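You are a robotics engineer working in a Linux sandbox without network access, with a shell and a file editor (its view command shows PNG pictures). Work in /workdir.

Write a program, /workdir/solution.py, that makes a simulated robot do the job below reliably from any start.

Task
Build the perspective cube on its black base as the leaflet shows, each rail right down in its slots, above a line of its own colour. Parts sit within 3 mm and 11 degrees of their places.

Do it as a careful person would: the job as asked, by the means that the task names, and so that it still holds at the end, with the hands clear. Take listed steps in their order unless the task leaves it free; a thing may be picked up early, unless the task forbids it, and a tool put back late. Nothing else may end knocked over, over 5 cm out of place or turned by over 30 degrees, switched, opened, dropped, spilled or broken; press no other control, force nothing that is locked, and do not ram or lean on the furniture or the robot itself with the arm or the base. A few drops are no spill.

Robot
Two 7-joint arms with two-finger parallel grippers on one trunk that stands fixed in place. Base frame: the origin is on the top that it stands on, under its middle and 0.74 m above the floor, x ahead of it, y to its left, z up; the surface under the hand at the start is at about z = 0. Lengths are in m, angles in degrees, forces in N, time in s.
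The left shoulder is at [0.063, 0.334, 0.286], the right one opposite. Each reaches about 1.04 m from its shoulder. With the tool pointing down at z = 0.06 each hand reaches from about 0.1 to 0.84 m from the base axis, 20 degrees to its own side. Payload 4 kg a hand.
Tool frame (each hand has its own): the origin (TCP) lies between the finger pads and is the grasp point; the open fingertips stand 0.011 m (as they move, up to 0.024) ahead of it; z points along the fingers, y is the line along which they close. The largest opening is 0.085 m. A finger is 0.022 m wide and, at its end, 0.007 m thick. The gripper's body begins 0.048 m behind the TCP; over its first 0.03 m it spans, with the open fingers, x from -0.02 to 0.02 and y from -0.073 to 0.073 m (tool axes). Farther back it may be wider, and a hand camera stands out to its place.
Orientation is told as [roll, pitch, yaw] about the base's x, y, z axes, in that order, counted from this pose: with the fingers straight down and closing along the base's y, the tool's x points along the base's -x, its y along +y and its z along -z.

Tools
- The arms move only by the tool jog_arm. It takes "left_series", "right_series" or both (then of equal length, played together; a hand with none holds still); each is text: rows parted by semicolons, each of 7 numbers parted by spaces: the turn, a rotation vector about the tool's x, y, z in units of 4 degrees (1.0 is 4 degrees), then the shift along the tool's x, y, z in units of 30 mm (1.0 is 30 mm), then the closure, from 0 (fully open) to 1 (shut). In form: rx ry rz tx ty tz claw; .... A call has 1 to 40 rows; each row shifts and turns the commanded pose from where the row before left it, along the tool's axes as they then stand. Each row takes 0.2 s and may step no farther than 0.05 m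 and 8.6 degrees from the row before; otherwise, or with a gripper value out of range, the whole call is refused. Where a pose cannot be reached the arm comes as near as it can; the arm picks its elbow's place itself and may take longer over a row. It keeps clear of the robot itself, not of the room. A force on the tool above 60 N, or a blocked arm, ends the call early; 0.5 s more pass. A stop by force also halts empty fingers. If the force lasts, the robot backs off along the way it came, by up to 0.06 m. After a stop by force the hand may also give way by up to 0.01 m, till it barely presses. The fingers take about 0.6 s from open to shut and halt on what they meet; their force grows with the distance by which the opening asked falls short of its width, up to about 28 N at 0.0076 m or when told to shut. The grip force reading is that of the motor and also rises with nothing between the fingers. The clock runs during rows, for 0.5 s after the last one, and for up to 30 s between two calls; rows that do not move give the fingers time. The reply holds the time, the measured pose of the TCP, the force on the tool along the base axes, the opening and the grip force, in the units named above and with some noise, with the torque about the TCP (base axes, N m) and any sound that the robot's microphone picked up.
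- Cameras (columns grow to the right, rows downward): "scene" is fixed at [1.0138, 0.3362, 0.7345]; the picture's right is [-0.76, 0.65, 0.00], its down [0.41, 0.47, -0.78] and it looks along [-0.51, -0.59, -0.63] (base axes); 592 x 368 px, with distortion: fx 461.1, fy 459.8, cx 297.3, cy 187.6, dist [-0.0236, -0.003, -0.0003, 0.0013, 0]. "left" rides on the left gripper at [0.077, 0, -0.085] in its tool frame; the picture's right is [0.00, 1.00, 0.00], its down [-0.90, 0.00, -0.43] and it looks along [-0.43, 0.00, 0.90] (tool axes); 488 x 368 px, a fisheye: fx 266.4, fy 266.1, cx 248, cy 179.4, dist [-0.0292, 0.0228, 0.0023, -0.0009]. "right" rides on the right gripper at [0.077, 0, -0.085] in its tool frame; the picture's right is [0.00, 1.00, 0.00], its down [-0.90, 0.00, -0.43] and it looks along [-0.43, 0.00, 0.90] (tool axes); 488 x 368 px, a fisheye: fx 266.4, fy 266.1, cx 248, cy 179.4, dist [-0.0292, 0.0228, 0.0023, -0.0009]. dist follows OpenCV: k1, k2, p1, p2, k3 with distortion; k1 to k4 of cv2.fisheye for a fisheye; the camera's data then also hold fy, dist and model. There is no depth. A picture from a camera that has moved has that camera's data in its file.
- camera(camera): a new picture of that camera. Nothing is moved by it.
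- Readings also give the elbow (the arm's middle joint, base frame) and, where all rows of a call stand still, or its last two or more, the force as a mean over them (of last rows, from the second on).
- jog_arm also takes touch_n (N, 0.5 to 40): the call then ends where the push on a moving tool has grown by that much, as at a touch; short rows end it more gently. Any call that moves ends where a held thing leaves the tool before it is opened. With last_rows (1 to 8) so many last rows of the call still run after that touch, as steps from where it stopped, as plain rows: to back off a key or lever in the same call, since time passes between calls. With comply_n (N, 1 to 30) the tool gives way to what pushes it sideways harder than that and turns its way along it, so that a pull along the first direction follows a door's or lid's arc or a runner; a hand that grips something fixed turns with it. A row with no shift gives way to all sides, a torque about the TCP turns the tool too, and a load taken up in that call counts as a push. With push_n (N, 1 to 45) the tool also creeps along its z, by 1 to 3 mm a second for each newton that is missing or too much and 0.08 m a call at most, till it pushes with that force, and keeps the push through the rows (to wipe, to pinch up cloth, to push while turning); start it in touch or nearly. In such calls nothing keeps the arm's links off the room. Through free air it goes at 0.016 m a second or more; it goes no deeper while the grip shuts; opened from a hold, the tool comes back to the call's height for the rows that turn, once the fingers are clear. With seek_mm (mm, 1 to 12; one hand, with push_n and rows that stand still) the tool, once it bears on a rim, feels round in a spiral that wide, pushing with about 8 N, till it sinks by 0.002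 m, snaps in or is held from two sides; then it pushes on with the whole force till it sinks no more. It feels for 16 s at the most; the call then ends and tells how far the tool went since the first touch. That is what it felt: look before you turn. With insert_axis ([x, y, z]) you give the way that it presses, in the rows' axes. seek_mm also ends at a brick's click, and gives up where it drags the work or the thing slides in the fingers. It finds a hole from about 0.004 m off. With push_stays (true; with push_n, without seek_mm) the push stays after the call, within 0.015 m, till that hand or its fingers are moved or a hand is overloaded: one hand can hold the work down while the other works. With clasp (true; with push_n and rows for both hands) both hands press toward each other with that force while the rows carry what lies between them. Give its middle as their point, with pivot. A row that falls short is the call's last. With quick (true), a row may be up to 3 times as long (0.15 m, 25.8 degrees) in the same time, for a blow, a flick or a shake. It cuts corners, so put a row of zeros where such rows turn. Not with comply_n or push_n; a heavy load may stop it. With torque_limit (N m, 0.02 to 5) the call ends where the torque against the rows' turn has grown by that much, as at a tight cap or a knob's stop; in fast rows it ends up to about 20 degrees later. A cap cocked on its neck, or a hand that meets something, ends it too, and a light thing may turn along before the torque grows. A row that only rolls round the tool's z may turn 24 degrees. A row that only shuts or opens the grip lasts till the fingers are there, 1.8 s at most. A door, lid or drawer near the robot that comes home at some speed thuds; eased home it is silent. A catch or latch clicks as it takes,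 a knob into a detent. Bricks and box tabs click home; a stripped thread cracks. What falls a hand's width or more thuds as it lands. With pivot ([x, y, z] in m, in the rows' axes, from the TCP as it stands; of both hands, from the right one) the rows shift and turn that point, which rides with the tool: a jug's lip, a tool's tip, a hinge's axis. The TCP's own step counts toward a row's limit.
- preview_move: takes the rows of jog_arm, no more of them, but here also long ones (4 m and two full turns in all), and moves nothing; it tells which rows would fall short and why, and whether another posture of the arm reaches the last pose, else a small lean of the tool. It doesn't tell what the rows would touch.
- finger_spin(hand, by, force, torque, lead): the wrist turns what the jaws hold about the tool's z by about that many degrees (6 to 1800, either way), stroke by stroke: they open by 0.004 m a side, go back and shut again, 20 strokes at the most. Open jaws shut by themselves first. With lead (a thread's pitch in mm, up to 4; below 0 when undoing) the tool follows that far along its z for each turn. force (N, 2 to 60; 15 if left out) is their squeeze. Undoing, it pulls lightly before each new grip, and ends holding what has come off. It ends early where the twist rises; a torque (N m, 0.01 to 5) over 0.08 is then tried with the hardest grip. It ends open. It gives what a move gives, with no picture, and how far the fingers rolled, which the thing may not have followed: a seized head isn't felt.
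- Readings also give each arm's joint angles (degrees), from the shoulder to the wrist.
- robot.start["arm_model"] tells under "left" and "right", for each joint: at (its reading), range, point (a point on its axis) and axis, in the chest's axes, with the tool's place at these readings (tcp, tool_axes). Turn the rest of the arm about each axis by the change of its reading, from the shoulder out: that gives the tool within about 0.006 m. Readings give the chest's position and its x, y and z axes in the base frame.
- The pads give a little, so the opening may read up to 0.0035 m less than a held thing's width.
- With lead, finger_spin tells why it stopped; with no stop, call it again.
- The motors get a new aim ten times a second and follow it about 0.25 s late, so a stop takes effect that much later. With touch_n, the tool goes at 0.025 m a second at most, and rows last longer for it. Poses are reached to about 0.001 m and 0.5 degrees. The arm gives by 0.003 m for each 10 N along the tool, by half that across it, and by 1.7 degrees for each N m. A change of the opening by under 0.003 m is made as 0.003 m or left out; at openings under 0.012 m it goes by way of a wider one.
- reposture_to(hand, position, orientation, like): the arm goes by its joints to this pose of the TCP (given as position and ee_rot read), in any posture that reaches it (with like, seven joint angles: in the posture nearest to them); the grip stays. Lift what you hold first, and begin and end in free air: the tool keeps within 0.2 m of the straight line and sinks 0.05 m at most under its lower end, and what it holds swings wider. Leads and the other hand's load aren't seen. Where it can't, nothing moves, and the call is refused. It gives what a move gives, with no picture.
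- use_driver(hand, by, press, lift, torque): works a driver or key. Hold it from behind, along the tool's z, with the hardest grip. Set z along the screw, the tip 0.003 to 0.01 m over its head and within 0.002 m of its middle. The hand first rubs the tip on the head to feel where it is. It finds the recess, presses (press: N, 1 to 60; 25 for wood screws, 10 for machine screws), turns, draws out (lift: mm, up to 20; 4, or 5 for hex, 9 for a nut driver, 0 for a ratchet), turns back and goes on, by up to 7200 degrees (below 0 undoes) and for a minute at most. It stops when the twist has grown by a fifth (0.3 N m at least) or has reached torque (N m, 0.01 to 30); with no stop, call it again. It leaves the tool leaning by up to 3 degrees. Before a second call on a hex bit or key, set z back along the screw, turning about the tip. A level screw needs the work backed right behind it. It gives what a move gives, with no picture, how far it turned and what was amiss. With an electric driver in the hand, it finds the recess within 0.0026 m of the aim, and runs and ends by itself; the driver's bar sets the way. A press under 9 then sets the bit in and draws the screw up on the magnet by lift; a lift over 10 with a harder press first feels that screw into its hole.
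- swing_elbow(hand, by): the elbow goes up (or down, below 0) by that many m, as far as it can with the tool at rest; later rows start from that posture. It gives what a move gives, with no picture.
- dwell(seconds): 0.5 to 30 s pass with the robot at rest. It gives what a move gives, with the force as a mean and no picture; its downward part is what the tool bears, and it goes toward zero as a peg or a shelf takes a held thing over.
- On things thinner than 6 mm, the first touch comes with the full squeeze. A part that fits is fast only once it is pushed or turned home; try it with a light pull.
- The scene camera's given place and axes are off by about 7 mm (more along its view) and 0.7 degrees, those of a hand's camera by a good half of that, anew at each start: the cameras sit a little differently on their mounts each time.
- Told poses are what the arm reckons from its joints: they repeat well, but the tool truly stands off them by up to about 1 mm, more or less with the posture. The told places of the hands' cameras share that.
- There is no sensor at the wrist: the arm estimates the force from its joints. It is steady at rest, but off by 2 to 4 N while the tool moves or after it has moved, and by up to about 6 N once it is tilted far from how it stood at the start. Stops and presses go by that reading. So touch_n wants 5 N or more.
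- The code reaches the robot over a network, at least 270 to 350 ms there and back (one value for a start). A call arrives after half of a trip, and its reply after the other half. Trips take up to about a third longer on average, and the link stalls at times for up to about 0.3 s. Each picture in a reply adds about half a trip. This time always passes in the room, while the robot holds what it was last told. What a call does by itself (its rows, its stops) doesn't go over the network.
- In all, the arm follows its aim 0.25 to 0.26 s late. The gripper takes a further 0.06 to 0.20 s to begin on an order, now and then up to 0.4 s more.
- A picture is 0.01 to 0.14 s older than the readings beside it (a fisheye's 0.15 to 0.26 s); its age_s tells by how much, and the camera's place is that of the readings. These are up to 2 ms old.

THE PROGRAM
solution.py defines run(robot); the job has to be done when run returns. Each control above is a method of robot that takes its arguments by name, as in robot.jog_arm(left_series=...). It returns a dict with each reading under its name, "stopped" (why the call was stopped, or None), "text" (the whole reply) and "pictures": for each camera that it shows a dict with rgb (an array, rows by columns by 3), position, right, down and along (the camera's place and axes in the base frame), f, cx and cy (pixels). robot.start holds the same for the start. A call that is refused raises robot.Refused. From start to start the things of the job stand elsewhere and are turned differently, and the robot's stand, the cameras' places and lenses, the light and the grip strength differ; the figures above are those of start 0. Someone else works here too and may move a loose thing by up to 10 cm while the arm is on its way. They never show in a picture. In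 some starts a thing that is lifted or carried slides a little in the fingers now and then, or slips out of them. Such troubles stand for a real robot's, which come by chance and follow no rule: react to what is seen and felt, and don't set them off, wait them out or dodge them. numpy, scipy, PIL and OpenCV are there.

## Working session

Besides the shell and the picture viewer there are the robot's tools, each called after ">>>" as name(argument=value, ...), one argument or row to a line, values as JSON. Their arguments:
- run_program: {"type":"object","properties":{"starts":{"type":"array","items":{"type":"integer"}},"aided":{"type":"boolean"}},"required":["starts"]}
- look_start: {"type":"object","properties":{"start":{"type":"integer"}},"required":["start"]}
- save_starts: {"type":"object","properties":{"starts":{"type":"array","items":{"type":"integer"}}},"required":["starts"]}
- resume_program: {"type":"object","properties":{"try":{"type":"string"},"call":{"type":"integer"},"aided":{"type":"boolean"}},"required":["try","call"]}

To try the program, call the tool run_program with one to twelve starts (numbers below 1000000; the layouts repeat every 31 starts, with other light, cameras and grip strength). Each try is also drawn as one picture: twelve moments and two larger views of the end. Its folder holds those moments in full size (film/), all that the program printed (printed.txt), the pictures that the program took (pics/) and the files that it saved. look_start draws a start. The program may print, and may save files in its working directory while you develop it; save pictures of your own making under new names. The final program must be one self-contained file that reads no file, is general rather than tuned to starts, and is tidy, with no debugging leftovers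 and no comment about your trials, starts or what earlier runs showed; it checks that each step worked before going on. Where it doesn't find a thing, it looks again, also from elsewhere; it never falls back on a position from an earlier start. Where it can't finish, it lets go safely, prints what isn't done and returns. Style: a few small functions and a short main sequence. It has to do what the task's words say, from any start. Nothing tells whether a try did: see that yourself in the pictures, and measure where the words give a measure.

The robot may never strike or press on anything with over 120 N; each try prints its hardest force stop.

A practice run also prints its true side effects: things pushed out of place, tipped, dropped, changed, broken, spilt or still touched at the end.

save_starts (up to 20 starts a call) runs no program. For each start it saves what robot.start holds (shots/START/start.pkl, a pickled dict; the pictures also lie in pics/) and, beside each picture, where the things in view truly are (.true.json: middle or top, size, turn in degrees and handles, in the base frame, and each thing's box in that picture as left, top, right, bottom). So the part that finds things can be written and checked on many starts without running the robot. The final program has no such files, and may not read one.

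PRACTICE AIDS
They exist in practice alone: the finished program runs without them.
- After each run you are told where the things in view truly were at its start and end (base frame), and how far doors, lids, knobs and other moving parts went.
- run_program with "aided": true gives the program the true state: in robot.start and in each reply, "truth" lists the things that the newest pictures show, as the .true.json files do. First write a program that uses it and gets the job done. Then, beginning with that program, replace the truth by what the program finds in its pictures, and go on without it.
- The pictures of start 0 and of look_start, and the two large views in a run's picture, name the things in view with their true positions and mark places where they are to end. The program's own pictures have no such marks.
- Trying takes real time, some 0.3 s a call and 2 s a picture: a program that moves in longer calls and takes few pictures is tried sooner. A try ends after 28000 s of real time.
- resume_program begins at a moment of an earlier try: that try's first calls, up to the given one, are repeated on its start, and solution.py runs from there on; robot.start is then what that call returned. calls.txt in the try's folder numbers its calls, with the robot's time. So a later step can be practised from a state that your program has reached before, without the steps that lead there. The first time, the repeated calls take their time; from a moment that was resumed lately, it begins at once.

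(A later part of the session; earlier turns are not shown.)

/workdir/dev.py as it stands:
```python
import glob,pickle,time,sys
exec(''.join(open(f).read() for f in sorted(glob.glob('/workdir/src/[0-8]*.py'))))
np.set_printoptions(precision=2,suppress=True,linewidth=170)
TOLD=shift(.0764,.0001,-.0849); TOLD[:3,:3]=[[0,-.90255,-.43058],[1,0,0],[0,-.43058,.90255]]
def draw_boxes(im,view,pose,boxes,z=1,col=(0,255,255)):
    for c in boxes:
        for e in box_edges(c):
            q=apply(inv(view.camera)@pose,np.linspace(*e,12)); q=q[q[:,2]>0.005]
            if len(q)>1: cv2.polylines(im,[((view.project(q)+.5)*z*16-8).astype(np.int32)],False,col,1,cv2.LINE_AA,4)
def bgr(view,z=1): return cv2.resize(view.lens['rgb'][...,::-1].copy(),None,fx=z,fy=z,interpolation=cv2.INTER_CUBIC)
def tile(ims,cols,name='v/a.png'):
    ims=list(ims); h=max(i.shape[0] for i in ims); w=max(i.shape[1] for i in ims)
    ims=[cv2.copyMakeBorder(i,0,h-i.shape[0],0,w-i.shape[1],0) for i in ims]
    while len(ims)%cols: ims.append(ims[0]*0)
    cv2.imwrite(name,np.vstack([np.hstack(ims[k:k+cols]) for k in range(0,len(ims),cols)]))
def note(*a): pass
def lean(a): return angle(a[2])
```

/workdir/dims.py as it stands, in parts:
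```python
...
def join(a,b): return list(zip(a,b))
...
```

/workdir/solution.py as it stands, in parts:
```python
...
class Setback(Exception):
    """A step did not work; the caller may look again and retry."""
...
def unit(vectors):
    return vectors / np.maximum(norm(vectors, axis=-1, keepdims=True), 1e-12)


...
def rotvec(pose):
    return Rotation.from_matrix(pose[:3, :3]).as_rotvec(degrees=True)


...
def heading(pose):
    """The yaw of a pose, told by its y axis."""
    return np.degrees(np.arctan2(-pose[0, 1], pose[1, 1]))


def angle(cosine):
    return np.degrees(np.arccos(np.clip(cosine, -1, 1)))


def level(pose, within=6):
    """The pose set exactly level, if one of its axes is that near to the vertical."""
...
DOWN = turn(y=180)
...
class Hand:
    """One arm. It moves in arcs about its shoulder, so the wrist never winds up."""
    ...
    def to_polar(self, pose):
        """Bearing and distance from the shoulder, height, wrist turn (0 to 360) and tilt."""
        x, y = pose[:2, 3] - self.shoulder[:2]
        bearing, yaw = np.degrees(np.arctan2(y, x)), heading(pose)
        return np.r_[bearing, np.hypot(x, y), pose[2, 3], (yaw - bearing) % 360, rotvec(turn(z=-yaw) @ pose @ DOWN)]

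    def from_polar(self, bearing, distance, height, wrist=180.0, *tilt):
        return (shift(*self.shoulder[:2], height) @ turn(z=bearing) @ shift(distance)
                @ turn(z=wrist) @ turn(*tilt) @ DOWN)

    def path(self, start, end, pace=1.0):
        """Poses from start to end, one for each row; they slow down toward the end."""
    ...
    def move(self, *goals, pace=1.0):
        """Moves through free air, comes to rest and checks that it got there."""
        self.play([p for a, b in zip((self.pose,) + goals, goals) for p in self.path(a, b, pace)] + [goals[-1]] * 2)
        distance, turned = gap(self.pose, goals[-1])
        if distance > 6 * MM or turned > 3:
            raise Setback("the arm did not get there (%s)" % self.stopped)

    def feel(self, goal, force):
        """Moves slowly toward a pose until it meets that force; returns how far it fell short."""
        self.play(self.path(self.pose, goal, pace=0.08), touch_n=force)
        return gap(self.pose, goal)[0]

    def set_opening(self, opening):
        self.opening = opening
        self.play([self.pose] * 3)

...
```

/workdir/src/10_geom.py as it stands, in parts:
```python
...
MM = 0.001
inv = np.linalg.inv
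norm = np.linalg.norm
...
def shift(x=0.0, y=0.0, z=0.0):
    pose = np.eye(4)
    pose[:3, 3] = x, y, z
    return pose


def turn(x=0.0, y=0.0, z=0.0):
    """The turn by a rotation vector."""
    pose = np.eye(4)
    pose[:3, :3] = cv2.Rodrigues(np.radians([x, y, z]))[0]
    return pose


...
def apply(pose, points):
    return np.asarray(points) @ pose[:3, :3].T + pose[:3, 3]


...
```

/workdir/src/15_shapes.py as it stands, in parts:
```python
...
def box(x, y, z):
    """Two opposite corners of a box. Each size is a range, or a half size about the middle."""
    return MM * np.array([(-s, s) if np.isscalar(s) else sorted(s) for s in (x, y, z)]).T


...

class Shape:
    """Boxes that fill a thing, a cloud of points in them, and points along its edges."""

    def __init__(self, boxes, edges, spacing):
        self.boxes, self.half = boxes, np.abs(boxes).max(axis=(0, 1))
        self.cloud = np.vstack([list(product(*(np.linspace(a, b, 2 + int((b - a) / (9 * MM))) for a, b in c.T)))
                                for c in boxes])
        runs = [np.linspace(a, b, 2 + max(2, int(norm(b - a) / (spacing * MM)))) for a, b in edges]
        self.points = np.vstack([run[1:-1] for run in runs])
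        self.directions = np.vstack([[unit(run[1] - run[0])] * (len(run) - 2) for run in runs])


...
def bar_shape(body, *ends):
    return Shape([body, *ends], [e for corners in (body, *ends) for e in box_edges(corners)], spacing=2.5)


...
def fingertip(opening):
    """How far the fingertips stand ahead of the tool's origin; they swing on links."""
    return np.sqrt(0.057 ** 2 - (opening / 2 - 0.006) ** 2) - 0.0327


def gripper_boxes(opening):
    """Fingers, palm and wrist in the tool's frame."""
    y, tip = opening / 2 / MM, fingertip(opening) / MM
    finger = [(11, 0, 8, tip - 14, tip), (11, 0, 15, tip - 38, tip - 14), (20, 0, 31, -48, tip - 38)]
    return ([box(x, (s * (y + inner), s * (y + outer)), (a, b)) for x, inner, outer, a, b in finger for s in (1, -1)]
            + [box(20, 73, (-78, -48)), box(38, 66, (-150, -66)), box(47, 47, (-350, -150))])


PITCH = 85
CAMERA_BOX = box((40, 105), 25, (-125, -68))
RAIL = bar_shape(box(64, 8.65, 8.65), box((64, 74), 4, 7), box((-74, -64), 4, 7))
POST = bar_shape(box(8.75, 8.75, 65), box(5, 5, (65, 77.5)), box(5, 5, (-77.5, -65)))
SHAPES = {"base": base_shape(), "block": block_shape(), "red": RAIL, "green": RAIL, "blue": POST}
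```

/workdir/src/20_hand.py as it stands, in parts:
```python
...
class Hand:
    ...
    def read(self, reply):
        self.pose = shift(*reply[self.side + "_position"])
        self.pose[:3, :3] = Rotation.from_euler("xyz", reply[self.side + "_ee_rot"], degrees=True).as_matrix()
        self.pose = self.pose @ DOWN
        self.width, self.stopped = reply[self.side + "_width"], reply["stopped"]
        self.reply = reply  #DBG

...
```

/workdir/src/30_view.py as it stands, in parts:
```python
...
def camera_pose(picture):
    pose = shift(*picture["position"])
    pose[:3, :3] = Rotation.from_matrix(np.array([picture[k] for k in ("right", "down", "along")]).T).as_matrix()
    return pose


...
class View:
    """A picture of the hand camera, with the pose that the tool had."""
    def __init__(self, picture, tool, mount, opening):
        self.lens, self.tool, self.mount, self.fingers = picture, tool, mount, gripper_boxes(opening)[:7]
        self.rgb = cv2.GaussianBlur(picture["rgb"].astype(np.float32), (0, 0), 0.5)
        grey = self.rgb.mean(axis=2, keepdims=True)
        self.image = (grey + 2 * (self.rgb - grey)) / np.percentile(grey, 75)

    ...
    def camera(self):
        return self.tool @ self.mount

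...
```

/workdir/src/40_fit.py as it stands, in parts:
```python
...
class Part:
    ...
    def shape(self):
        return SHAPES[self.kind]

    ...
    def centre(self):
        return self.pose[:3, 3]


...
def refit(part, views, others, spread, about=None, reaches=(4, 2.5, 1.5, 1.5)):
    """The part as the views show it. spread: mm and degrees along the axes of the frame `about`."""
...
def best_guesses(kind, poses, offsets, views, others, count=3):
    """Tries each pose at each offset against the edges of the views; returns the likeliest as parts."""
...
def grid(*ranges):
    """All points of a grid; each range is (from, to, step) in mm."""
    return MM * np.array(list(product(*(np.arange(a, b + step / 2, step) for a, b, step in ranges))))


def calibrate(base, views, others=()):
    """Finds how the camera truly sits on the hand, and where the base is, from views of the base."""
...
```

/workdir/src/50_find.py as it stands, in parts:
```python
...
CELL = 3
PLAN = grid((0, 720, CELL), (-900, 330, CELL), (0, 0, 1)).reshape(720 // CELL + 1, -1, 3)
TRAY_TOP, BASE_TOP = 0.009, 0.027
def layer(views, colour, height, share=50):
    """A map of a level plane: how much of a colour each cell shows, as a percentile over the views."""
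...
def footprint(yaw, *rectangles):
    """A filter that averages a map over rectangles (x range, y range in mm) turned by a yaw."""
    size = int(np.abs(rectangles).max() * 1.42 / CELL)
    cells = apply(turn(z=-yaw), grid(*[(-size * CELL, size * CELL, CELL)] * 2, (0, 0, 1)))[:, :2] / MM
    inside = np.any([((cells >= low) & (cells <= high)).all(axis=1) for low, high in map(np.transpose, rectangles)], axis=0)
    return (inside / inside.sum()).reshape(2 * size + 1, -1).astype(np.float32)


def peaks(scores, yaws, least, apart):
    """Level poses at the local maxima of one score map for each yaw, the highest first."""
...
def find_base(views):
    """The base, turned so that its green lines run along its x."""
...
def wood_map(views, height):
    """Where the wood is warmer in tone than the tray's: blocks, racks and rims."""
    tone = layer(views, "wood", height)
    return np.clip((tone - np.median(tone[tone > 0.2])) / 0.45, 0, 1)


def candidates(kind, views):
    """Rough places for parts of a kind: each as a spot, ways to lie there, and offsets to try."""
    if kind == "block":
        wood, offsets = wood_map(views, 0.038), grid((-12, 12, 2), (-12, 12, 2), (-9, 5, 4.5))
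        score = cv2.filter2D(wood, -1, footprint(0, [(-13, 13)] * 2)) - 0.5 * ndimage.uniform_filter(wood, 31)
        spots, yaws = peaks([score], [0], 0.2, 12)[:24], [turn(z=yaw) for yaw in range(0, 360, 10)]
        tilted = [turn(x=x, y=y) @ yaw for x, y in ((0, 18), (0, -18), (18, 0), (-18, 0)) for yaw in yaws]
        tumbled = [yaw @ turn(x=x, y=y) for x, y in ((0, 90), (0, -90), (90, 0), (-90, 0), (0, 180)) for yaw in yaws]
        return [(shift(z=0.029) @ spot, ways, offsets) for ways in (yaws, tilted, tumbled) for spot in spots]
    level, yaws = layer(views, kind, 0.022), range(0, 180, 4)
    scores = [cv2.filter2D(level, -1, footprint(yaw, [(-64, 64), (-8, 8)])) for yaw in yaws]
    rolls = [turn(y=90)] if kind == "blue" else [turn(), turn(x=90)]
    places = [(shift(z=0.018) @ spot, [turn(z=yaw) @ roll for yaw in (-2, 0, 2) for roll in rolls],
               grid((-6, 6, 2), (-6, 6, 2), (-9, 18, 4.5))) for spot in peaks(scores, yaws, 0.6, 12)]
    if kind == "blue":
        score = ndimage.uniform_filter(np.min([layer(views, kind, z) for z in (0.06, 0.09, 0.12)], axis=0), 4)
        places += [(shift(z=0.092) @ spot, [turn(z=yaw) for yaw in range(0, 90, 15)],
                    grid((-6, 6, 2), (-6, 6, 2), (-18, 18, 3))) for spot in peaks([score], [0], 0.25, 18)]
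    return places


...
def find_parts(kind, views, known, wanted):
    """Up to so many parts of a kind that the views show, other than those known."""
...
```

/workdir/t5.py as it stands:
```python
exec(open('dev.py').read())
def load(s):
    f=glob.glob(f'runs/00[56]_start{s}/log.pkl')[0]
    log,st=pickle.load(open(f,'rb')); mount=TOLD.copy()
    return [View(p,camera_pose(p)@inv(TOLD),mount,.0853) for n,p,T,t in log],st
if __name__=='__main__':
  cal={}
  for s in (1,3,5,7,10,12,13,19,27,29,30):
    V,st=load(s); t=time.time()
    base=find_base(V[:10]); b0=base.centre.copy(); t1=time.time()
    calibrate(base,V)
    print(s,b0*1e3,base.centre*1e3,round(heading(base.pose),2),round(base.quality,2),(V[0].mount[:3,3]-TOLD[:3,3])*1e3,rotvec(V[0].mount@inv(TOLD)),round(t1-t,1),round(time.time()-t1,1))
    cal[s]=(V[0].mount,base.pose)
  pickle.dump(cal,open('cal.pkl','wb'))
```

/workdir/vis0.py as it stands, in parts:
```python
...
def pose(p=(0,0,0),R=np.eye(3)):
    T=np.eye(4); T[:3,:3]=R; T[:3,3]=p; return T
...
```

View /workdir/v/a.png

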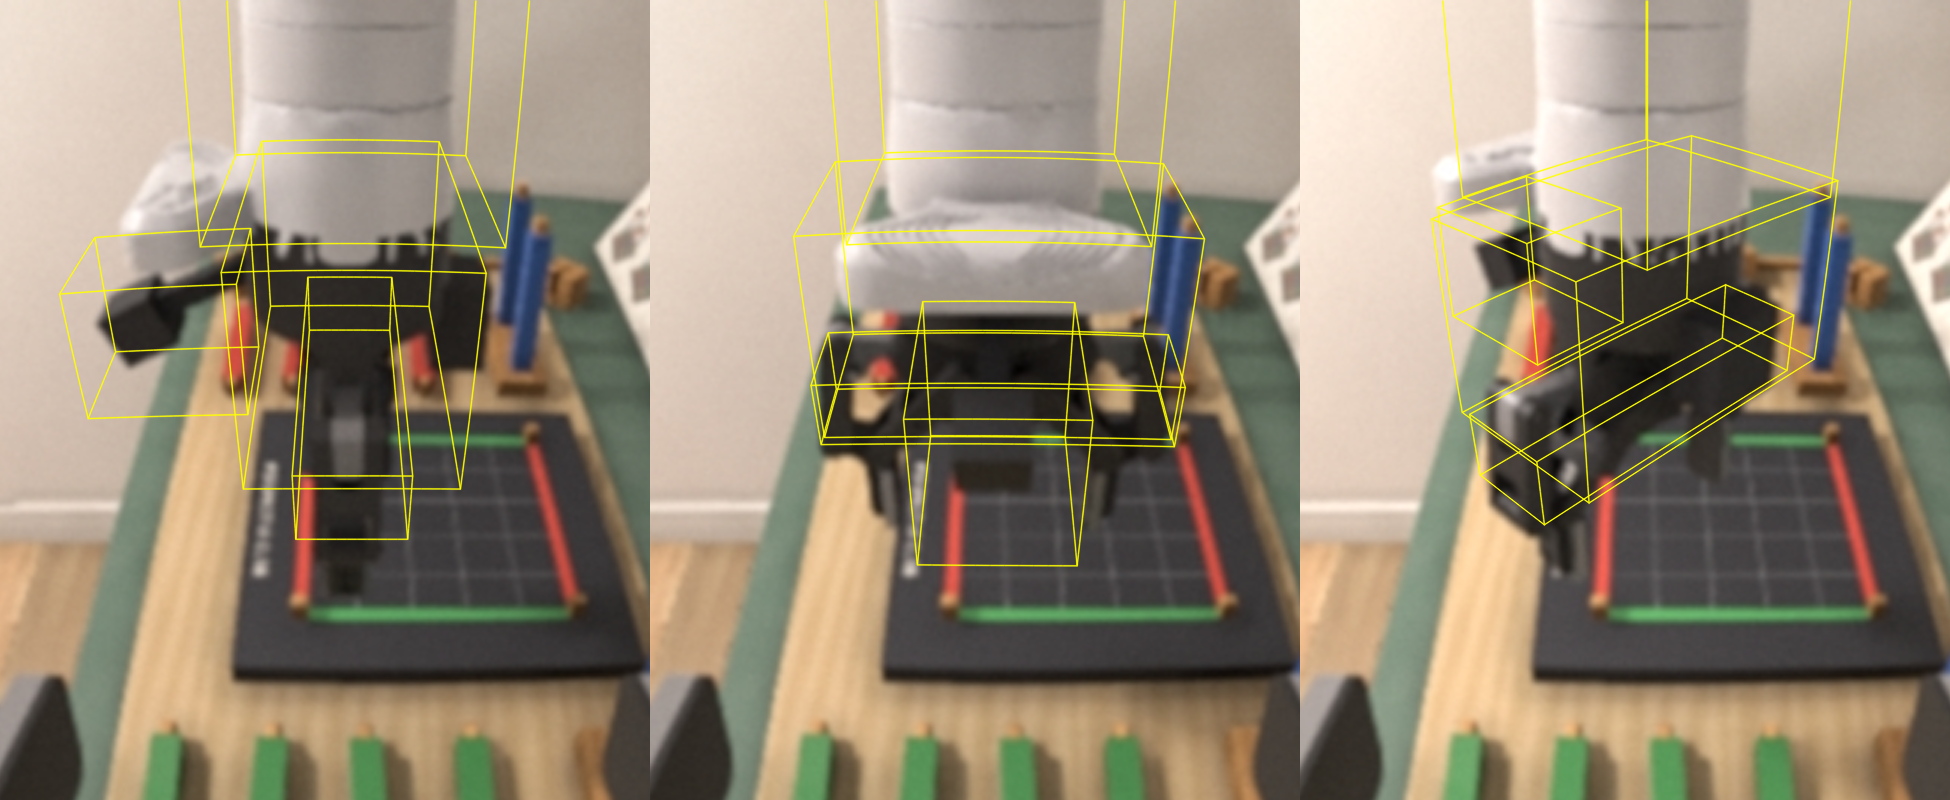

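```bash
cd /workdir && python3 - <<'E'
s=open('src/15_shapes.py').read()
a=s.index('def gripper_boxes'); b=s.index('PITCH = 85')
s=s[:a]+'''def finger_boxes(opening):
    """Fingers and palm in the tool's frame."""
    y, tip = opening / 2 / MM, fingertip(opening) / MM
    finger = [(11, 8, tip - 14, tip), (11, 15, tip - 38, tip - 14), (20, 31, -48, tip - 38)]
    return [box(x, (s * y, s * (y + thick)), (a, b)) for x, thick, a, b in finger for s in (1, -1)] + [box(20, 73, (-110, -48))]


'''+s[b:]
s=s.replace('CAMERA_BOX = box((40, 105), 25, (-125, -68))','''WRIST_BOXES = [box((-60, 38), 38, (-125, -66)), box((38, 93), 16, (-112, -79)),
               box((38, 88), 48, (-165, -112)), box(45, 45, (-350, -112))]''')
open('src/15_shapes.py','w').write(s)
s=open('src/30_view.py').read().replace('gripper_boxes(opening)[:7]','finger_boxes(opening)'); open('src/30_view.py','w').write(s)
s=open('src/50_find.py').read()
s=s.replace("for ways in (yaws, tilted, tumbled) for spot in spots]","for ways, count in ((yaws, 24), (tilted, 14), (tumbled, 14)) for spot in spots[:count]]").replace("peaks([score], [0], 0.2, 12)[:24]","peaks([score], [0], 0.2, 12)")
s+='''

def find_clutter(views, base, parts):
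    """Points on what else stands in the way: racks, the tray's rims and the leaning leaflet."""
    low = ndimage.binary_opening(wood_map(views, BASE_TOP - 0.003) > 0.6, np.ones((3, 3)))
    for part in parts:
        if part.kind == "block":
            low &= norm((PLAN - part.centre)[..., :2], axis=2) > 0.042
    tone, light = layer(views, "wood", 0), layer(views, "light", 0, 25)
    white = (tone < 0.6 * np.median(tone[tone > 0.2])) & (light > 1.45 * np.median(light[light > 0]))
    white = ndimage.binary_opening(ndimage.binary_closing(white & (PLAN[..., 0] < base.centre[0]), iterations=6), iterations=6)
    heights = np.minimum(ndimage.distance_transform_edt(white) * CELL * MM * 1.8, 0.26)
    sheet = np.dstack([PLAN[..., :2], heights])[::2, ::2][white[::2, ::2]]
    return np.vstack([PLAN[::2, ::2][low[::2, ::2]] + (0, 0, BASE_TOP), sheet])
'''
open('src/50_find.py','w').write(s)
E
cat > t10.py <<'E'
exec(open('t5.py').read().split("if __name__")[0])
cal=pickle.load(open('cal.pkl','rb')); ims=[]
for s in (1,3,5,7,10,12,13,19,27,29,30):
    V,st=load(s); V[0].mount[:]=cal[s][0]; V=V[:10]
    log=pickle.load(open(glob.glob(f'runs/00[56]_start{s}/log.pkl')[0],'rb'))[0]
    parts=[Part('block',shift(*c)) for c in {tuple(t['centre']) for l in log for t in l[3] if t['name']=='corner block'}]
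    c=find_clutter(V,Part('base',cal[s][1]),parts)
    im=cv2.cvtColor(np.clip(layer(V,'light',0,25),0,255).astype(np.uint8),cv2.COLOR_GRAY2BGR)
    for p in c: im[int(round(p[0]/.003)),int(round((p[1]+.9)/.003))]=(0,0,255) if p[2]==BASE_TOP else (255,int(p[2]*980),0)
    ims.append(cv2.resize(im[:200],None,fx=1.5,fy=1.5,interpolation=cv2.INTER_NEAREST))
tile(ims,3)
E
python3 t10.py
```

```text
(no output)
```

View /workdir/v/a.png

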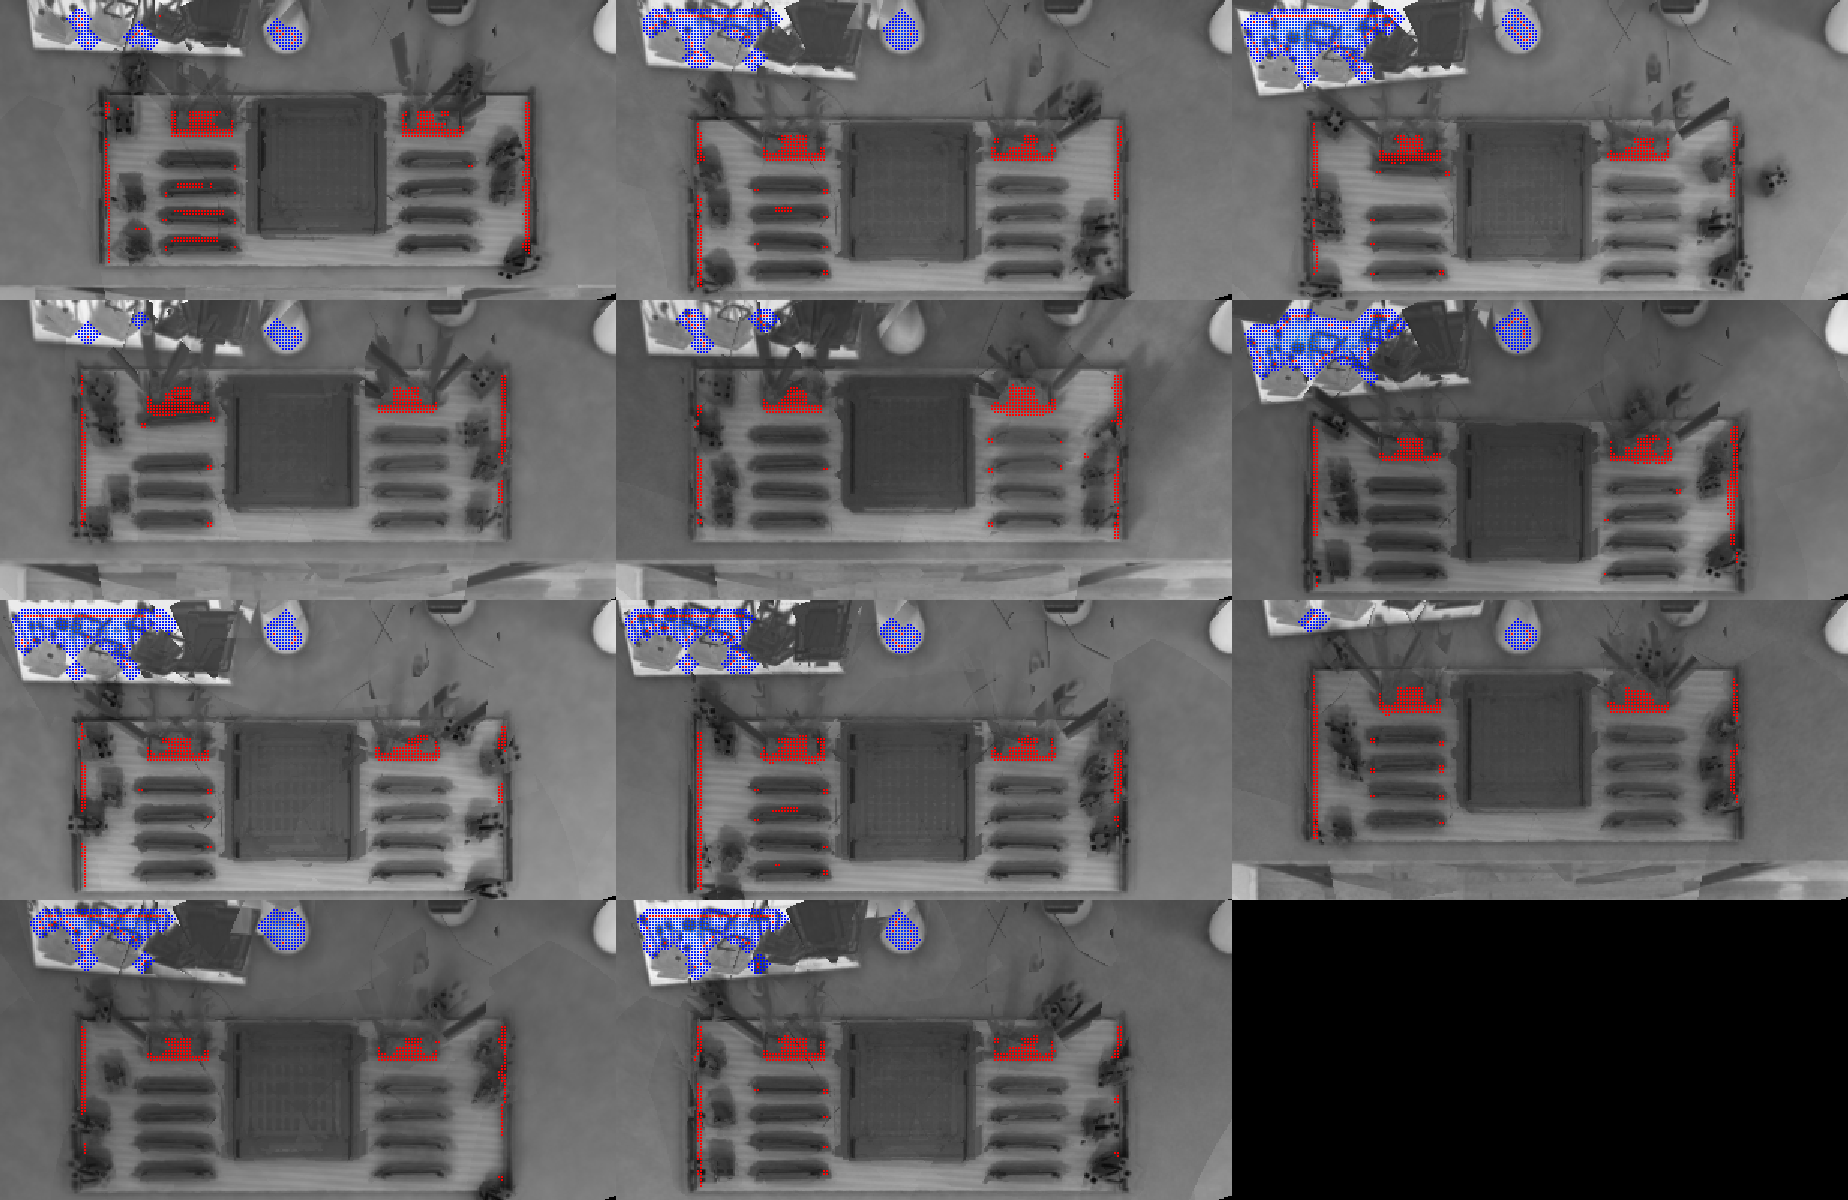

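```bash
cd /workdir && python3 - <<'E'
s=open('src/50_find.py').read()
s=s[:s.index('def find_clutter')]+'''def find_leaflet(views, base):
    """The leaflet leans back from a foot that shows as a long bright edge behind the base."""
    light, yaws = layer(views, "light", 0) * (PLAN[..., 0] < base.centre[0] + 0.05), range(-45, 46, 3)
    light /= np.median(light[light > 0])
    scores = [(cv2.filter2D(light, -1, footprint(yaw, [(-12, 0), (-210, 210)]))
               - cv2.filter2D(light, -1, footprint(yaw, [(0, 12), (-210, 210)]))) * (PLAN[..., 0] < base.centre[0])
              for yaw in yaws]
    return [Part("leaflet", foot @ turn(y=-31) @ shift(z=0.15)) for foot in peaks(scores, yaws, 0.3, 200)[:1]]


def find_clutter(views, parts):
    """Points on the low wooden things that stand in the way: the racks and the tray's rims."""
    low = ndimage.binary_opening(wood_map(views, BASE_TOP - 0.003) > 0.6, np.ones((3, 3)))
    points = PLAN[::2, ::2][low[::2, ::2]] + (0, 0, BASE_TOP)
    for part in parts:
        points = points[distances(points, part.pose, part.shape.boxes) > (0.016 if part.kind == "block" else 0.007)]
    return points
'''
open('src/50_find.py','w').write(s)
s=open('src/15_shapes.py').read()
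s=s.replace('''class Shape:''','''def distances(points, pose, boxes):
    """How far each point is from the nearest of the boxes at a pose."""
    local, boxes = apply(inv(pose), points).T, np.array(boxes)[..., None]
    return norm(np.maximum(np.maximum(boxes[:, 0] - local, local - boxes[:, 1]), 0), axis=1).min(axis=0)


class Shape:''')
s=s.replace('''"blue": POST}''','''"blue": POST,
          "leaflet": bar_shape(box(2, 215, 150))}''')
open('src/15_shapes.py','w').write(s)
s=open('t10.py').read()
s=s.replace("c=find_clutter(V,Part('base',cal[s][1]),parts)","c=find_clutter(V,parts); lf=find_leaflet(V,Part('base',cal[s][1]))")
a=s.index("    im=cv2.cvt")
s=s[:a]+'''    for k in (0,1):
        im=bgr(V[k]); [draw_boxes(im,V[k],l.pose,l.shape.boxes,1,(0,0,255)) for l in lf]; ims.append(cv2.resize(im,None,fx=.6,fy=.6,interpolation=cv2.INTER_AREA))
tile(ims,6)
'''
open('t10.py','w').write(s)
E
time python3 t10.py
```

```text
real	0m23.923s
user	0m34.860s
sys	0m0.344s
```

View /workdir/v/a.png

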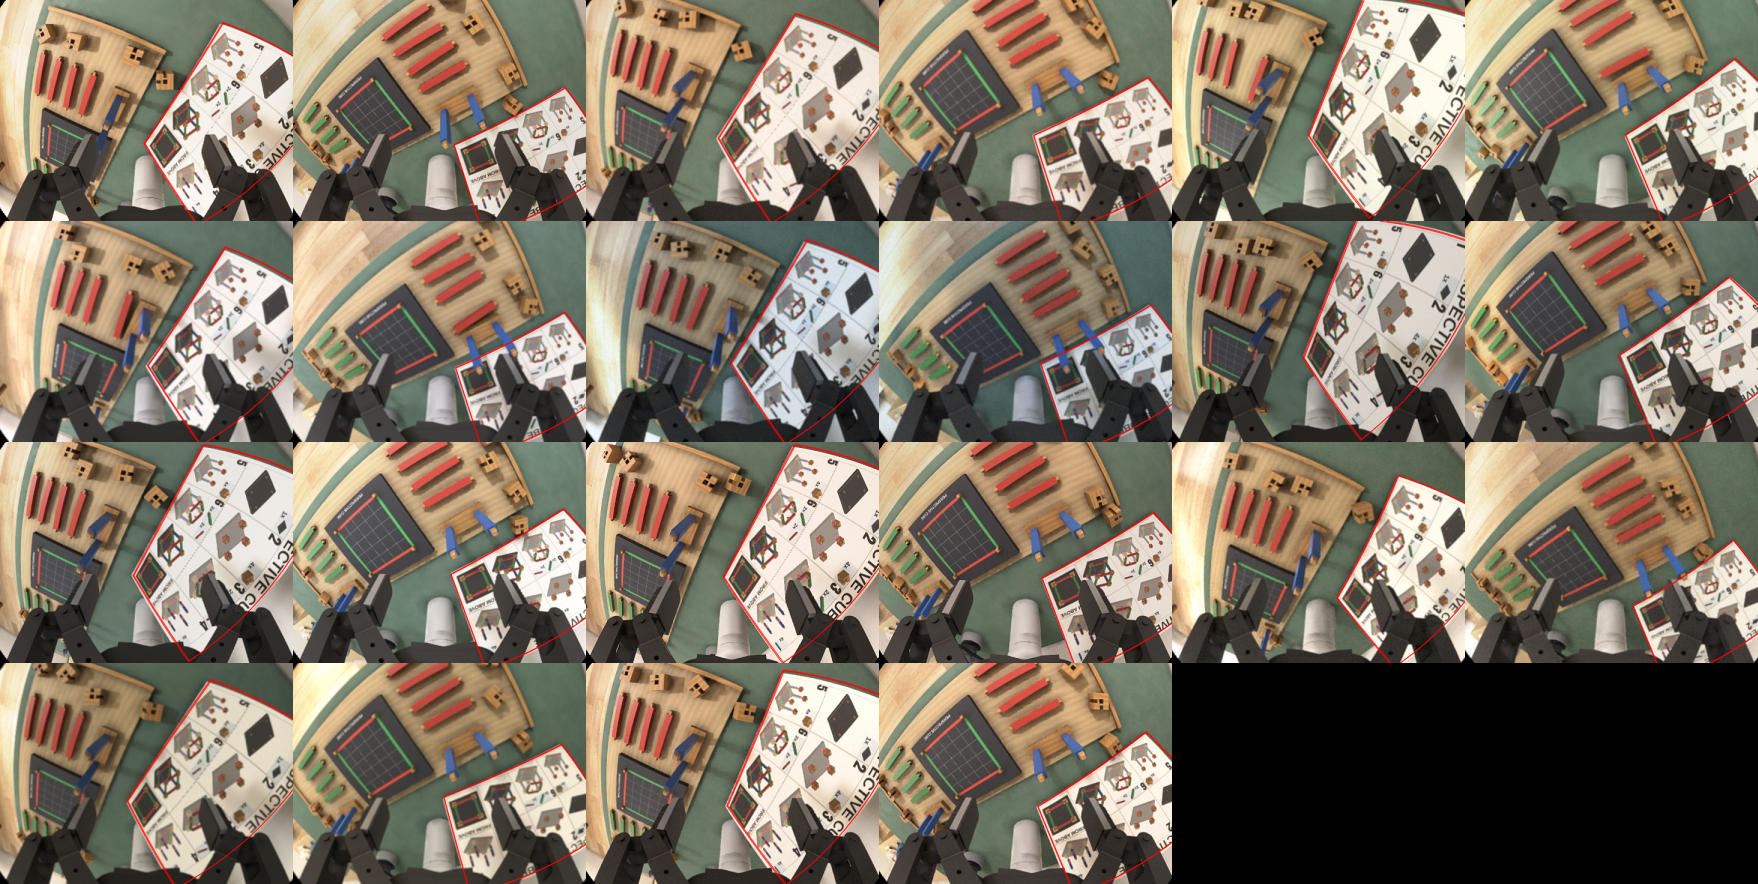

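```bash
cd /workdir && cat > src/60_bench.py <<'E'


# ---------------------------------------------------------------- the bench: what is where, and safe moves

STOCK = {"blue": 4, "red": 4, "green": 4, "block": 8}


class Bench:
    """What the robot knows of the work, and the looks and moves that depend on it."""

    def __init__(self, robot):
        self.robot, self.hand = robot, Hand(robot, "right")
        self.told_mount = inv(self.hand.pose) @ camera_pose(robot.start["pictures"]["right"])
        self.mount = self.told_mount.copy()
        self.base, self.loose, self.built, self.leaflet, self.clutter = None, [], [], [], np.zeros((0, 3))
        self.held, self.in_hand = None, None

    @property
    def parts(self):
        return [self.base] + self.built + self.loose + self.leaflet

    def look(self):
        picture = self.robot.camera(camera="right")["pictures"]["right"]
        self.hand.pose = camera_pose(picture) @ inv(self.told_mount)
        keep(self, picture)  #DBG
        return View(picture, self.hand.pose, self.mount, self.hand.width)

    def look_from(self, poses):
        views = []
        for pose in poses:
            self.hand.move(pose)
            views.append(self.look())
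        return views

    def obstacles(self, *but):
        return np.vstack([self.clutter] + [apply(p.pose, p.shape.cloud) for p in self.parts if p not in but])

    def room(self, pose, opening, cloud):
        """The distance from the hand at a pose, and from what it holds, to a cloud of points."""
        near = cloud[distances(cloud, pose, [box(130, 110, (-350, 190))]) == 0]
        gaps = [distances(near, pose, finger_boxes(opening) + WRIST_BOXES)]
        if self.held:
            gaps.append(distances(near, pose @ self.in_hand, self.held.shape.boxes))
        lowest = min(apply(pose, list(product(*corners.T)))[:, 2].min() for corners in WRIST_BOXES)
        return min(np.min(gaps, initial=0.05), lowest - TRAY_TOP)

    def raised(self, pose, height):
        """The pose at another height, moved in or out as far as the arm's reach asks."""
        bearing, distance, _, *wrist = self.hand.to_polar(pose)
        poses = [self.hand.from_polar(bearing, distance + out, height, *wrist)
                 for step in np.arange(0, 0.2, 0.01) for out in (-step, step)]
        return next((p for p in poses if self.hand.margin(p) > 0), poses[0])

    def route(self, start, goal):
        """Way points up, across and down, at the lowest height that keeps clear of everything."""
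        hand, cloud = self.hand, self.obstacles()
        opening = max(hand.opening, hand.width)
        up, down = (min(0.012, 0.7 * self.room(pose, opening, cloud)) for pose in (start, goal))
        for height in np.arange(max(start[2, 3], goal[2, 3]), 0.48, 0.015):
            first, second = self.raised(start, height), self.raised(goal, height)
            if all(hand.margin(pose) > -4 and self.room(pose, opening, cloud) >= least
                   for a, b, least in ((first, second, 0.02), (start, first, up), (second, goal, down))
                   for pose in hand.path(a, b, pace=0.4)):
                return first, second, goal
        raise Setback("there is no clear way")

    def travel(self, goal):
        self.hand.move(*self.route(self.hand.pose, goal))


def overview(hand, height):
    """Tool poses from which the camera covers all that the arm can reach."""
    return ([hand.from_polar(bearing, 0.35, height) for bearing in (-64, -32, 0, 32, 64)]
            + [hand.from_polar(bearing, 0.51, height, 180, 0, 8, 0) for bearing in (56, 32, 6, -20, -44)])


def take_stock(bench, views):
    """Finds the loose parts and what stands about them."""
    bench.loose, bench.leaflet = [], find_leaflet(views, bench.base)
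    for kind, count in STOCK.items():
        bench.loose += find_parts(kind, views, bench.parts, count - sum(part.kind == kind for part in bench.built))
    for part in bench.loose:
        part.pose = level(part.pose)
        note("found", show(part))  #DBG
    bench.clutter = find_clutter(views, bench.parts)


def survey(bench):
    """Finds the base, calibrates the camera on it, and finds the parts."""
    hand, views = bench.hand, []
    for height in (0.32, 0.36):
        views += bench.look_from(overview(hand, height))
        bench.base = find_base(views)
        if bench.base:
            break
    else:
        raise Setback("the base was not found")
    calibrate(bench.base, views)
    close = [shift(*bench.base.centre[:2], z) @ turn(z=yaw) @ turn(y=pitch) @ DOWN @ shift(-0.025)
             for yaw, pitch, z in ((60, 0, 0.3), (130, -18, 0.15), (180, -8, 0.1), (230, -18, 0.15), (300, 0, 0.22))]
    calibrate(bench.base, views + bench.look_from(close))
    note("base", show(bench.base), "mount", (bench.mount - bench.told_mount)[:3, 3] / MM)  #DBG
    take_stock(bench, views)
E
cat > src/70_job.py <<'E'


# ---------------------------------------------------------------- the cube

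@dataclass(eq=False)
class Seat:
    """A place in the cube. Its anchors are points on the parts of the seats that bear it."""
    name: str
    kind: str
    on_base: np.ndarray
    anchors: list
    depth: float
    part: Part = None

    def pose(self, base):
        pose = base.pose @ self.on_base
        if self.anchors:
            points = np.array([apply(seat.part.pose, MM * np.array(point)) for seat, point in self.anchors])
            pose[:2, 3] = points.mean(axis=0)[:2]
            if len(points) == 2:
                x, y, _ = points[1] - points[0]
                pose[:3, :3] = turn(z=np.degrees(np.arctan2(y, x)))[:3, :3]
        return pose


def leaflet_order():
    """The seats in the order of the leaflet: blocks, rails, posts, top blocks, top rails."""
    def at(k, x, z):
        return turn(z=90 * k) @ shift(x * MM, -PITCH * MM, z * MM)

    def rails(name, blocks, z):
        return [Seat("%s %s rail %d" % (name, kind, k + 1), kind, at(k, 0, z),
                     [(blocks[k], (15, 0, 0)), (blocks[(k + 1) % 4], (0, 15, 0))], 0.028)
                for k, kind in ((0, "green"), (2, "green"), (1, "red"), (3, "red"))]

    feet = [Seat("bottom block %d" % (k + 1), "block", at(k, -PITCH, 20), [], 0.014) for k in range(4)]
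    posts = [Seat("post %d" % (k + 1), "blue", at(k, -PITCH, 105), [(feet[k], (0, 0, 20))], 0.014) for k in range(4)]
    tops = [Seat("top block %d" % (k + 1), "block", at(k, -PITCH, 190), [(posts[k], (0, 0, 75))], 0.014) for k in range(4)]
    return feet + rails("bottom", feet, 21) + posts + tops + rails("top", tops, 191)


# ---------------------------------------------------------------- choosing a part and a grip

CUBE_TURNS = [turn(*vector) for vector in Rotation.create_group("O").as_rotvec(degrees=True)]
HOVER, PLAY = 0.065, 0.013


def alike(kind):
    """The turns that leave a part looking the same."""
    if kind == "block":
        return [turn()]
    return [t for t in CUBE_TURNS if np.allclose(np.abs(t[:3, :3]) @ SHAPES[kind].half, SHAPES[kind].half)
            and (kind == "blue" or abs(t[2, 2]) > 0.5)]


def thickness(kind):
    return 0.040 if kind == "block" else 0.018


def grips(kind):
    """Poses of the fingertips' middle on a part as it stands in the cube."""
    yaws = (0, 90, 180, 270) if kind in ("block", "blue") else (0, 180)
    return [shift(z=0.035 if kind == "blue" else 0) @ turn(z=yaw) @ turn(y=pitch) @ DOWN
            for yaw in yaws for pitch in (0, -10, -20, -30, -38, -45, 10, 20, 30, 45, 60)]


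def tool_grip(kind, pose, tips):
    """The tool's pose on a part, as deep as the fingers can go without touching what it lies on."""
    corner = apply(pose @ tips, [(-0.011, 0, 0), (0.011, 0, 0)])[:, 2].min()
    spare = corner - apply(pose, SHAPES[kind].cloud)[:, 2].min() - 0.003
    depth = min(0.001 if kind == "block" else 0.006, spare / max(-(pose @ tips)[2, 2], 0.3))
    return tips @ shift(z=depth - fingertip(thickness(kind)))


def strain(bench, kind, tool, cloud):
    """How awkward it is to work at a tool pose; infinite where it can't be done."""
    tilt, poses = angle(-tool[2, 2]), (tool, shift(z=0.03) @ tool, tool @ shift(z=-HOVER))
    if tilt > 62 or abs(tool[2, 1]) > 0.45:
        return np.inf
    margin = min(map(bench.hand.margin, poses))
    room = min(bench.room(pose, thickness(kind) + PLAY, cloud) for pose in poses) if margin > 0 else 0
    if room < 0.001:
        return np.inf
    return tilt / 10 + tool[2, 0] + 2 * max(0, 1 - margin / 20) ** 2 + 8 * max(0, 1 - room / 0.02) ** 2


def choose(bench, kind, target):
    """The loose part, and the tool's pose on it, that is easiest to bring to a target pose."""
    cloud, options = bench.obstacles(), []
    sets = [(strain(bench, kind, target @ tool_grip(kind, target, tips), cloud), tips) for tips in grips(kind)]
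    sets = sorted((entry for entry in sets if entry[0] < np.inf), key=lambda entry: entry[0])
    for part in [part for part in bench.loose if part.kind == kind]:
        cloud = bench.obstacles(part)
        for (cost, tips), way in product(sets, alike(kind)):
            if not options or cost < min(option[0] for option in options):
                grip = tool_grip(kind, part.pose @ way, tips)
                cost += strain(bench, kind, part.pose @ way @ grip, cloud) + 3 * norm(part.centre - target[:3, 3])
                options += [(cost, part, way, grip)] * bool(cost < np.inf)
    if not options:
        raise Setback("no %s part lies where it can be taken" % kind)
    cost, part, way, grip = min(options, key=lambda option: option[0])
    part.pose = part.pose @ way
    note("chose", show(part), "cost %.1f" % cost, "pitch %.0f" % np.degrees(np.arcsin((target @ grip)[2, 0])), "yaw %.0f" % heading(target @ grip))  #DBG
    return part, grip


# ---------------------------------------------------------------- picking and placing

def recheck(bench, part, view, spread=(4, 4, 1, 0.3, 0.3, 4)):
    """A part as a close view shows it, sought around where it was last seen."""
    offsets = grid((-15, 15, 1), (-15, 15, 1), (0, 0, 1))
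    others = [other for other in bench.parts if other is not part]
    guesses = [part] + best_guesses(part.kind, [part.pose], offsets, [view], others)
    return max((refit(guess, [view], others, spread) for guess in guesses), key=lambda fit: fit.quality)


def pick(bench, part, grip):
    hand = bench.hand
    hand.opening = thickness(part.kind) + PLAY
    bench.travel(part.pose @ grip @ shift(z=-HOVER))
    tilt = 0.3 if np.abs(part.pose[2, :3]).max() > 0.999 else 3
    seen = recheck(bench, part, bench.look(), (4, 4, 1, tilt, tilt, 4))
    note("pick", show(seen), "was", show(part), against_truth(seen))  #DBG
    if seen.quality < 0.45:
        bench.loose.remove(part)
        raise Setback("the %s part is no longer there" % part.kind)
    part.pose = seen.pose
    hand.move(part.pose @ grip @ shift(z=0.008 - HOVER))
    if hand.feel(part.pose @ grip, 8) > 0.004:
        hand.move(part.pose @ grip @ shift(z=-HOVER))
        raise Setback("the fingers met something")
    hand.set_opening(0)
    bench.loose.remove(part)
    bench.held, bench.in_hand = part, inv(grip)
    hand.move(shift(z=0.035) @ hand.pose, pace=0.4)
    check_hold(bench)


def check_hold(bench):
    if abs(bench.hand.width - thickness(bench.held.kind) + 0.0015) > 0.004:
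        bench.held = None
        raise Setback("the part is not in the fingers")


def measure_hold(bench, view):
    """Sees how the part sits in the fingers; it may have slid or swung between the pads."""
    part, tool = bench.held, view.tool
    part.pose = tool @ bench.in_hand
    pads = tool @ shift(z=0.015)
    swung = [pads @ turn(y=pitch) @ inv(pads) @ part.pose for pitch in range(-24, 25, 3)]
    offsets = grid((-16, 16, 1), (0, 0, 1), (-10, 16, 1)) @ tool[:3, :3].T
    fits = [refit(guess, [view], [], (2, 0.3, 2, 0.3, 2, 0.3), about=pads)
            for guess in [part] + best_guesses(part.kind, swung, offsets, [view], [])]
    best = max(fits, key=lambda fit: fit.quality + 0.04 * (fit is fits[0]))
    note("hold q%.2f (%.2f) slid" % (best.quality, fits[0].quality), apply(inv(tool), best.centre) / MM - bench.in_hand[:3, 3] / MM, rotvec(inv(tool) @ best.pose @ inv(bench.in_hand)), against_truth(best))  #DBG
    part.pose, bench.in_hand = best.pose, inv(tool) @ best.pose


def measure_bearers(bench, seat, view):
    """Sees exactly where the parts are that the held part is to go on."""
    others = bench.parts + [bench.held]
    for part in [bearer.part for bearer, _ in seat.anchors] or [bench.base]:
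        if part.kind == "blue":
            seen = refit(part, [view], others, (1, 1, 0.2, 1, 1, 2), about=shift(*apply(part.pose, (0, 0, -0.065))))
        else:
            seen = refit(part, [view], others, (1, 1, 0.2, 0.05, 0.05, 0.1 if part is bench.base else 2))
        note("bearer", show(seen), "moved", (seen.centre - part.centre) / MM, against_truth(seen))  #DBG
        part.pose = seen.pose


def insert(bench, seat):
    """Lowers the held part into its seat; returns how far above it the part has stopped."""
    hand = bench.hand
    tool = seat.pose(bench.base) @ inv(bench.in_hand)
    back = -unit(tool[:3, 0] * (1, 1, 0)) * (0.01 if len(seat.anchors) == 2 else 0.025)
    bench.travel(shift(*back[:2], seat.depth + 0.025) @ tool)
    check_hold(bench)
    view = bench.look()
    measure_hold(bench, view)
    measure_bearers(bench, seat, view)
    tool = seat.pose(bench.base) @ inv(bench.in_hand)
    hand.move(shift(z=seat.depth + 0.012) @ tool, shift(z=seat.depth + 0.005) @ tool)
    hand.feel(shift(z=-0.003) @ tool, 12)
    return hand.pose[2, 3] - tool[2, 3]


def release(bench):
    """Lets go of the held part where it is, and looks at it from above."""
    hand, part = bench.hand, bench.held
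    part.pose, bench.held = hand.pose @ bench.in_hand, None
    hand.set_opening(thickness(part.kind) + 2 * PLAY)
    hand.move(shift(z=HOVER) @ hand.pose, pace=0.6)
    return part, bench.look()


def fill(bench, seat):
    part, grip = choose(bench, seat.kind, seat.pose(bench.base))
    pick(bench, part, grip)
    for _ in range(3):
        short = insert(bench, seat)
        note("short %.1f" % (short / MM))  #DBG
        if short < 0.003:
            break
        bench.hand.move(shift(z=seat.depth + 0.012 - short) @ bench.hand.pose, pace=0.3)
    else:
        raise Setback("it does not go in")
    part, view = release(bench)
    seen = recheck(bench, part, view, (2, 2, 2, 1, 1, 3))
    target = bench.base.pose @ seat.on_base
    note("placed", show(seen), "off", (seen.centre - target[:3, 3]) / MM, rotvec(seen.pose @ inv(target)), against_truth(seen))  #DBG
    part.pose = shift(*seen.centre[:2], target[2, 3]) @ shift(*-seen.centre) @ seen.pose
    seat.part = part
    bench.built.append(part)
E
cat > src/80_main.py <<'E'


def run(robot):
    left, bench = Hand(robot, "left"), Bench(robot)
    left.move(left.from_polar(15, 0.36, 0.4, 60))
    bench.hand.move(bench.raised(bench.hand.pose, 0.32))
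    survey(bench)
    for seat in leaflet_order():
        note("=====", seat.name)  #DBG
        fill(bench, seat)
    bench.hand.move(bench.raised(bench.hand.pose, 0.36))
E
cat > src/90_debug.py <<'E'


import pickle, traceback
np.set_printoptions(precision=2, suppress=True, linewidth=200)
LOG, TRUTH, LINES = [], [], []
NAME = {"block": "corner block", "red": "red rail", "green": "green rail"}


def note(*a):
    LINES.append(" ".join(map(str, a)))


def show(p):
    return "%s %s yaw %.1f tilt %.1f q%.2f" % (p.kind, np.round(p.centre / MM, 1), np.degrees(np.arctan2(p.pose[1, 0], p.pose[0, 0])), angle(np.abs(p.pose[2, 2])), p.quality)


def against_truth(p):
    ts = [t for t in TRUTH if t["name"] == NAME.get(p.kind)]
    if not ts:
        return ""
    t = min(ts, key=lambda t: norm(p.centre - t["centre"]))
    m = 360 if p.kind == "block" else 180
    return "TRUTH err %s yaw %.1f tilt %s" % (np.round((p.centre - t["centre"]) / MM, 1), (np.degrees(np.arctan2(p.pose[1, 0], p.pose[0, 0])) - t["yaw"] + m / 2) % m - m / 2, t["tilt"])


def keep(bench, picture):
    pk = lambda ps: [(p.kind, p.pose.copy()) for p in ps if p is not None]
    LOG.append(dict(lens={k: v for k, v in picture.items() if k != "rgb"}, call=Spy.calls, tool=bench.hand.pose.copy(), mount=bench.mount.copy(), width=bench.hand.width, base=pk([bench.base]), built=pk(bench.built), loose=pk(bench.loose), leaflet=pk(bench.leaflet), held=bench.held and (bench.held.kind, bench.in_hand.copy()), truth=list(TRUTH)))
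    note("look", len(LOG) - 1)


class Spy:
    calls = 0

    def __init__(self, robot):
        self.robot, self.start, self.Refused = robot, robot.start, robot.Refused

    def __getattr__(self, name):
        def call(**k):
            r = getattr(self.robot, name)(**k)
            Spy.calls += 1
            if name == "camera" and r.get("truth") is not None:
                TRUTH[:] = r["truth"]
            for word in ("thud", "click", "crack", "left the", "slid"):
                if word in r.get("text", ""):
                    note("HEARD", [l for l in r["text"].split("\n") if word in l][0][:200])
            return r
        return call


real_run = run


def run(robot):
    try:
        real_run(Spy(robot))
    except Exception:
        note(traceback.format_exc())
        print(traceback.format_exc()[-600:])
    finally:
        open("notes.txt", "w").write("\n".join(LINES))
        pickle.dump(LOG, open("log.pkl", "wb"))
E
cat > build.sh <<'E'
#!/bin/bash
# build.sh [final]
cd /workdir
if [ "$1" = final ]; then cat src/[0-8]*.py | grep -v '#DBG' > solution.py; else cat src/*.py > solution.py; fi
python3 -m py_compile solution.py && wc -l solution.py
E
chmod +x build.sh; ./build.sh
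```

```text
919 solution.py
```

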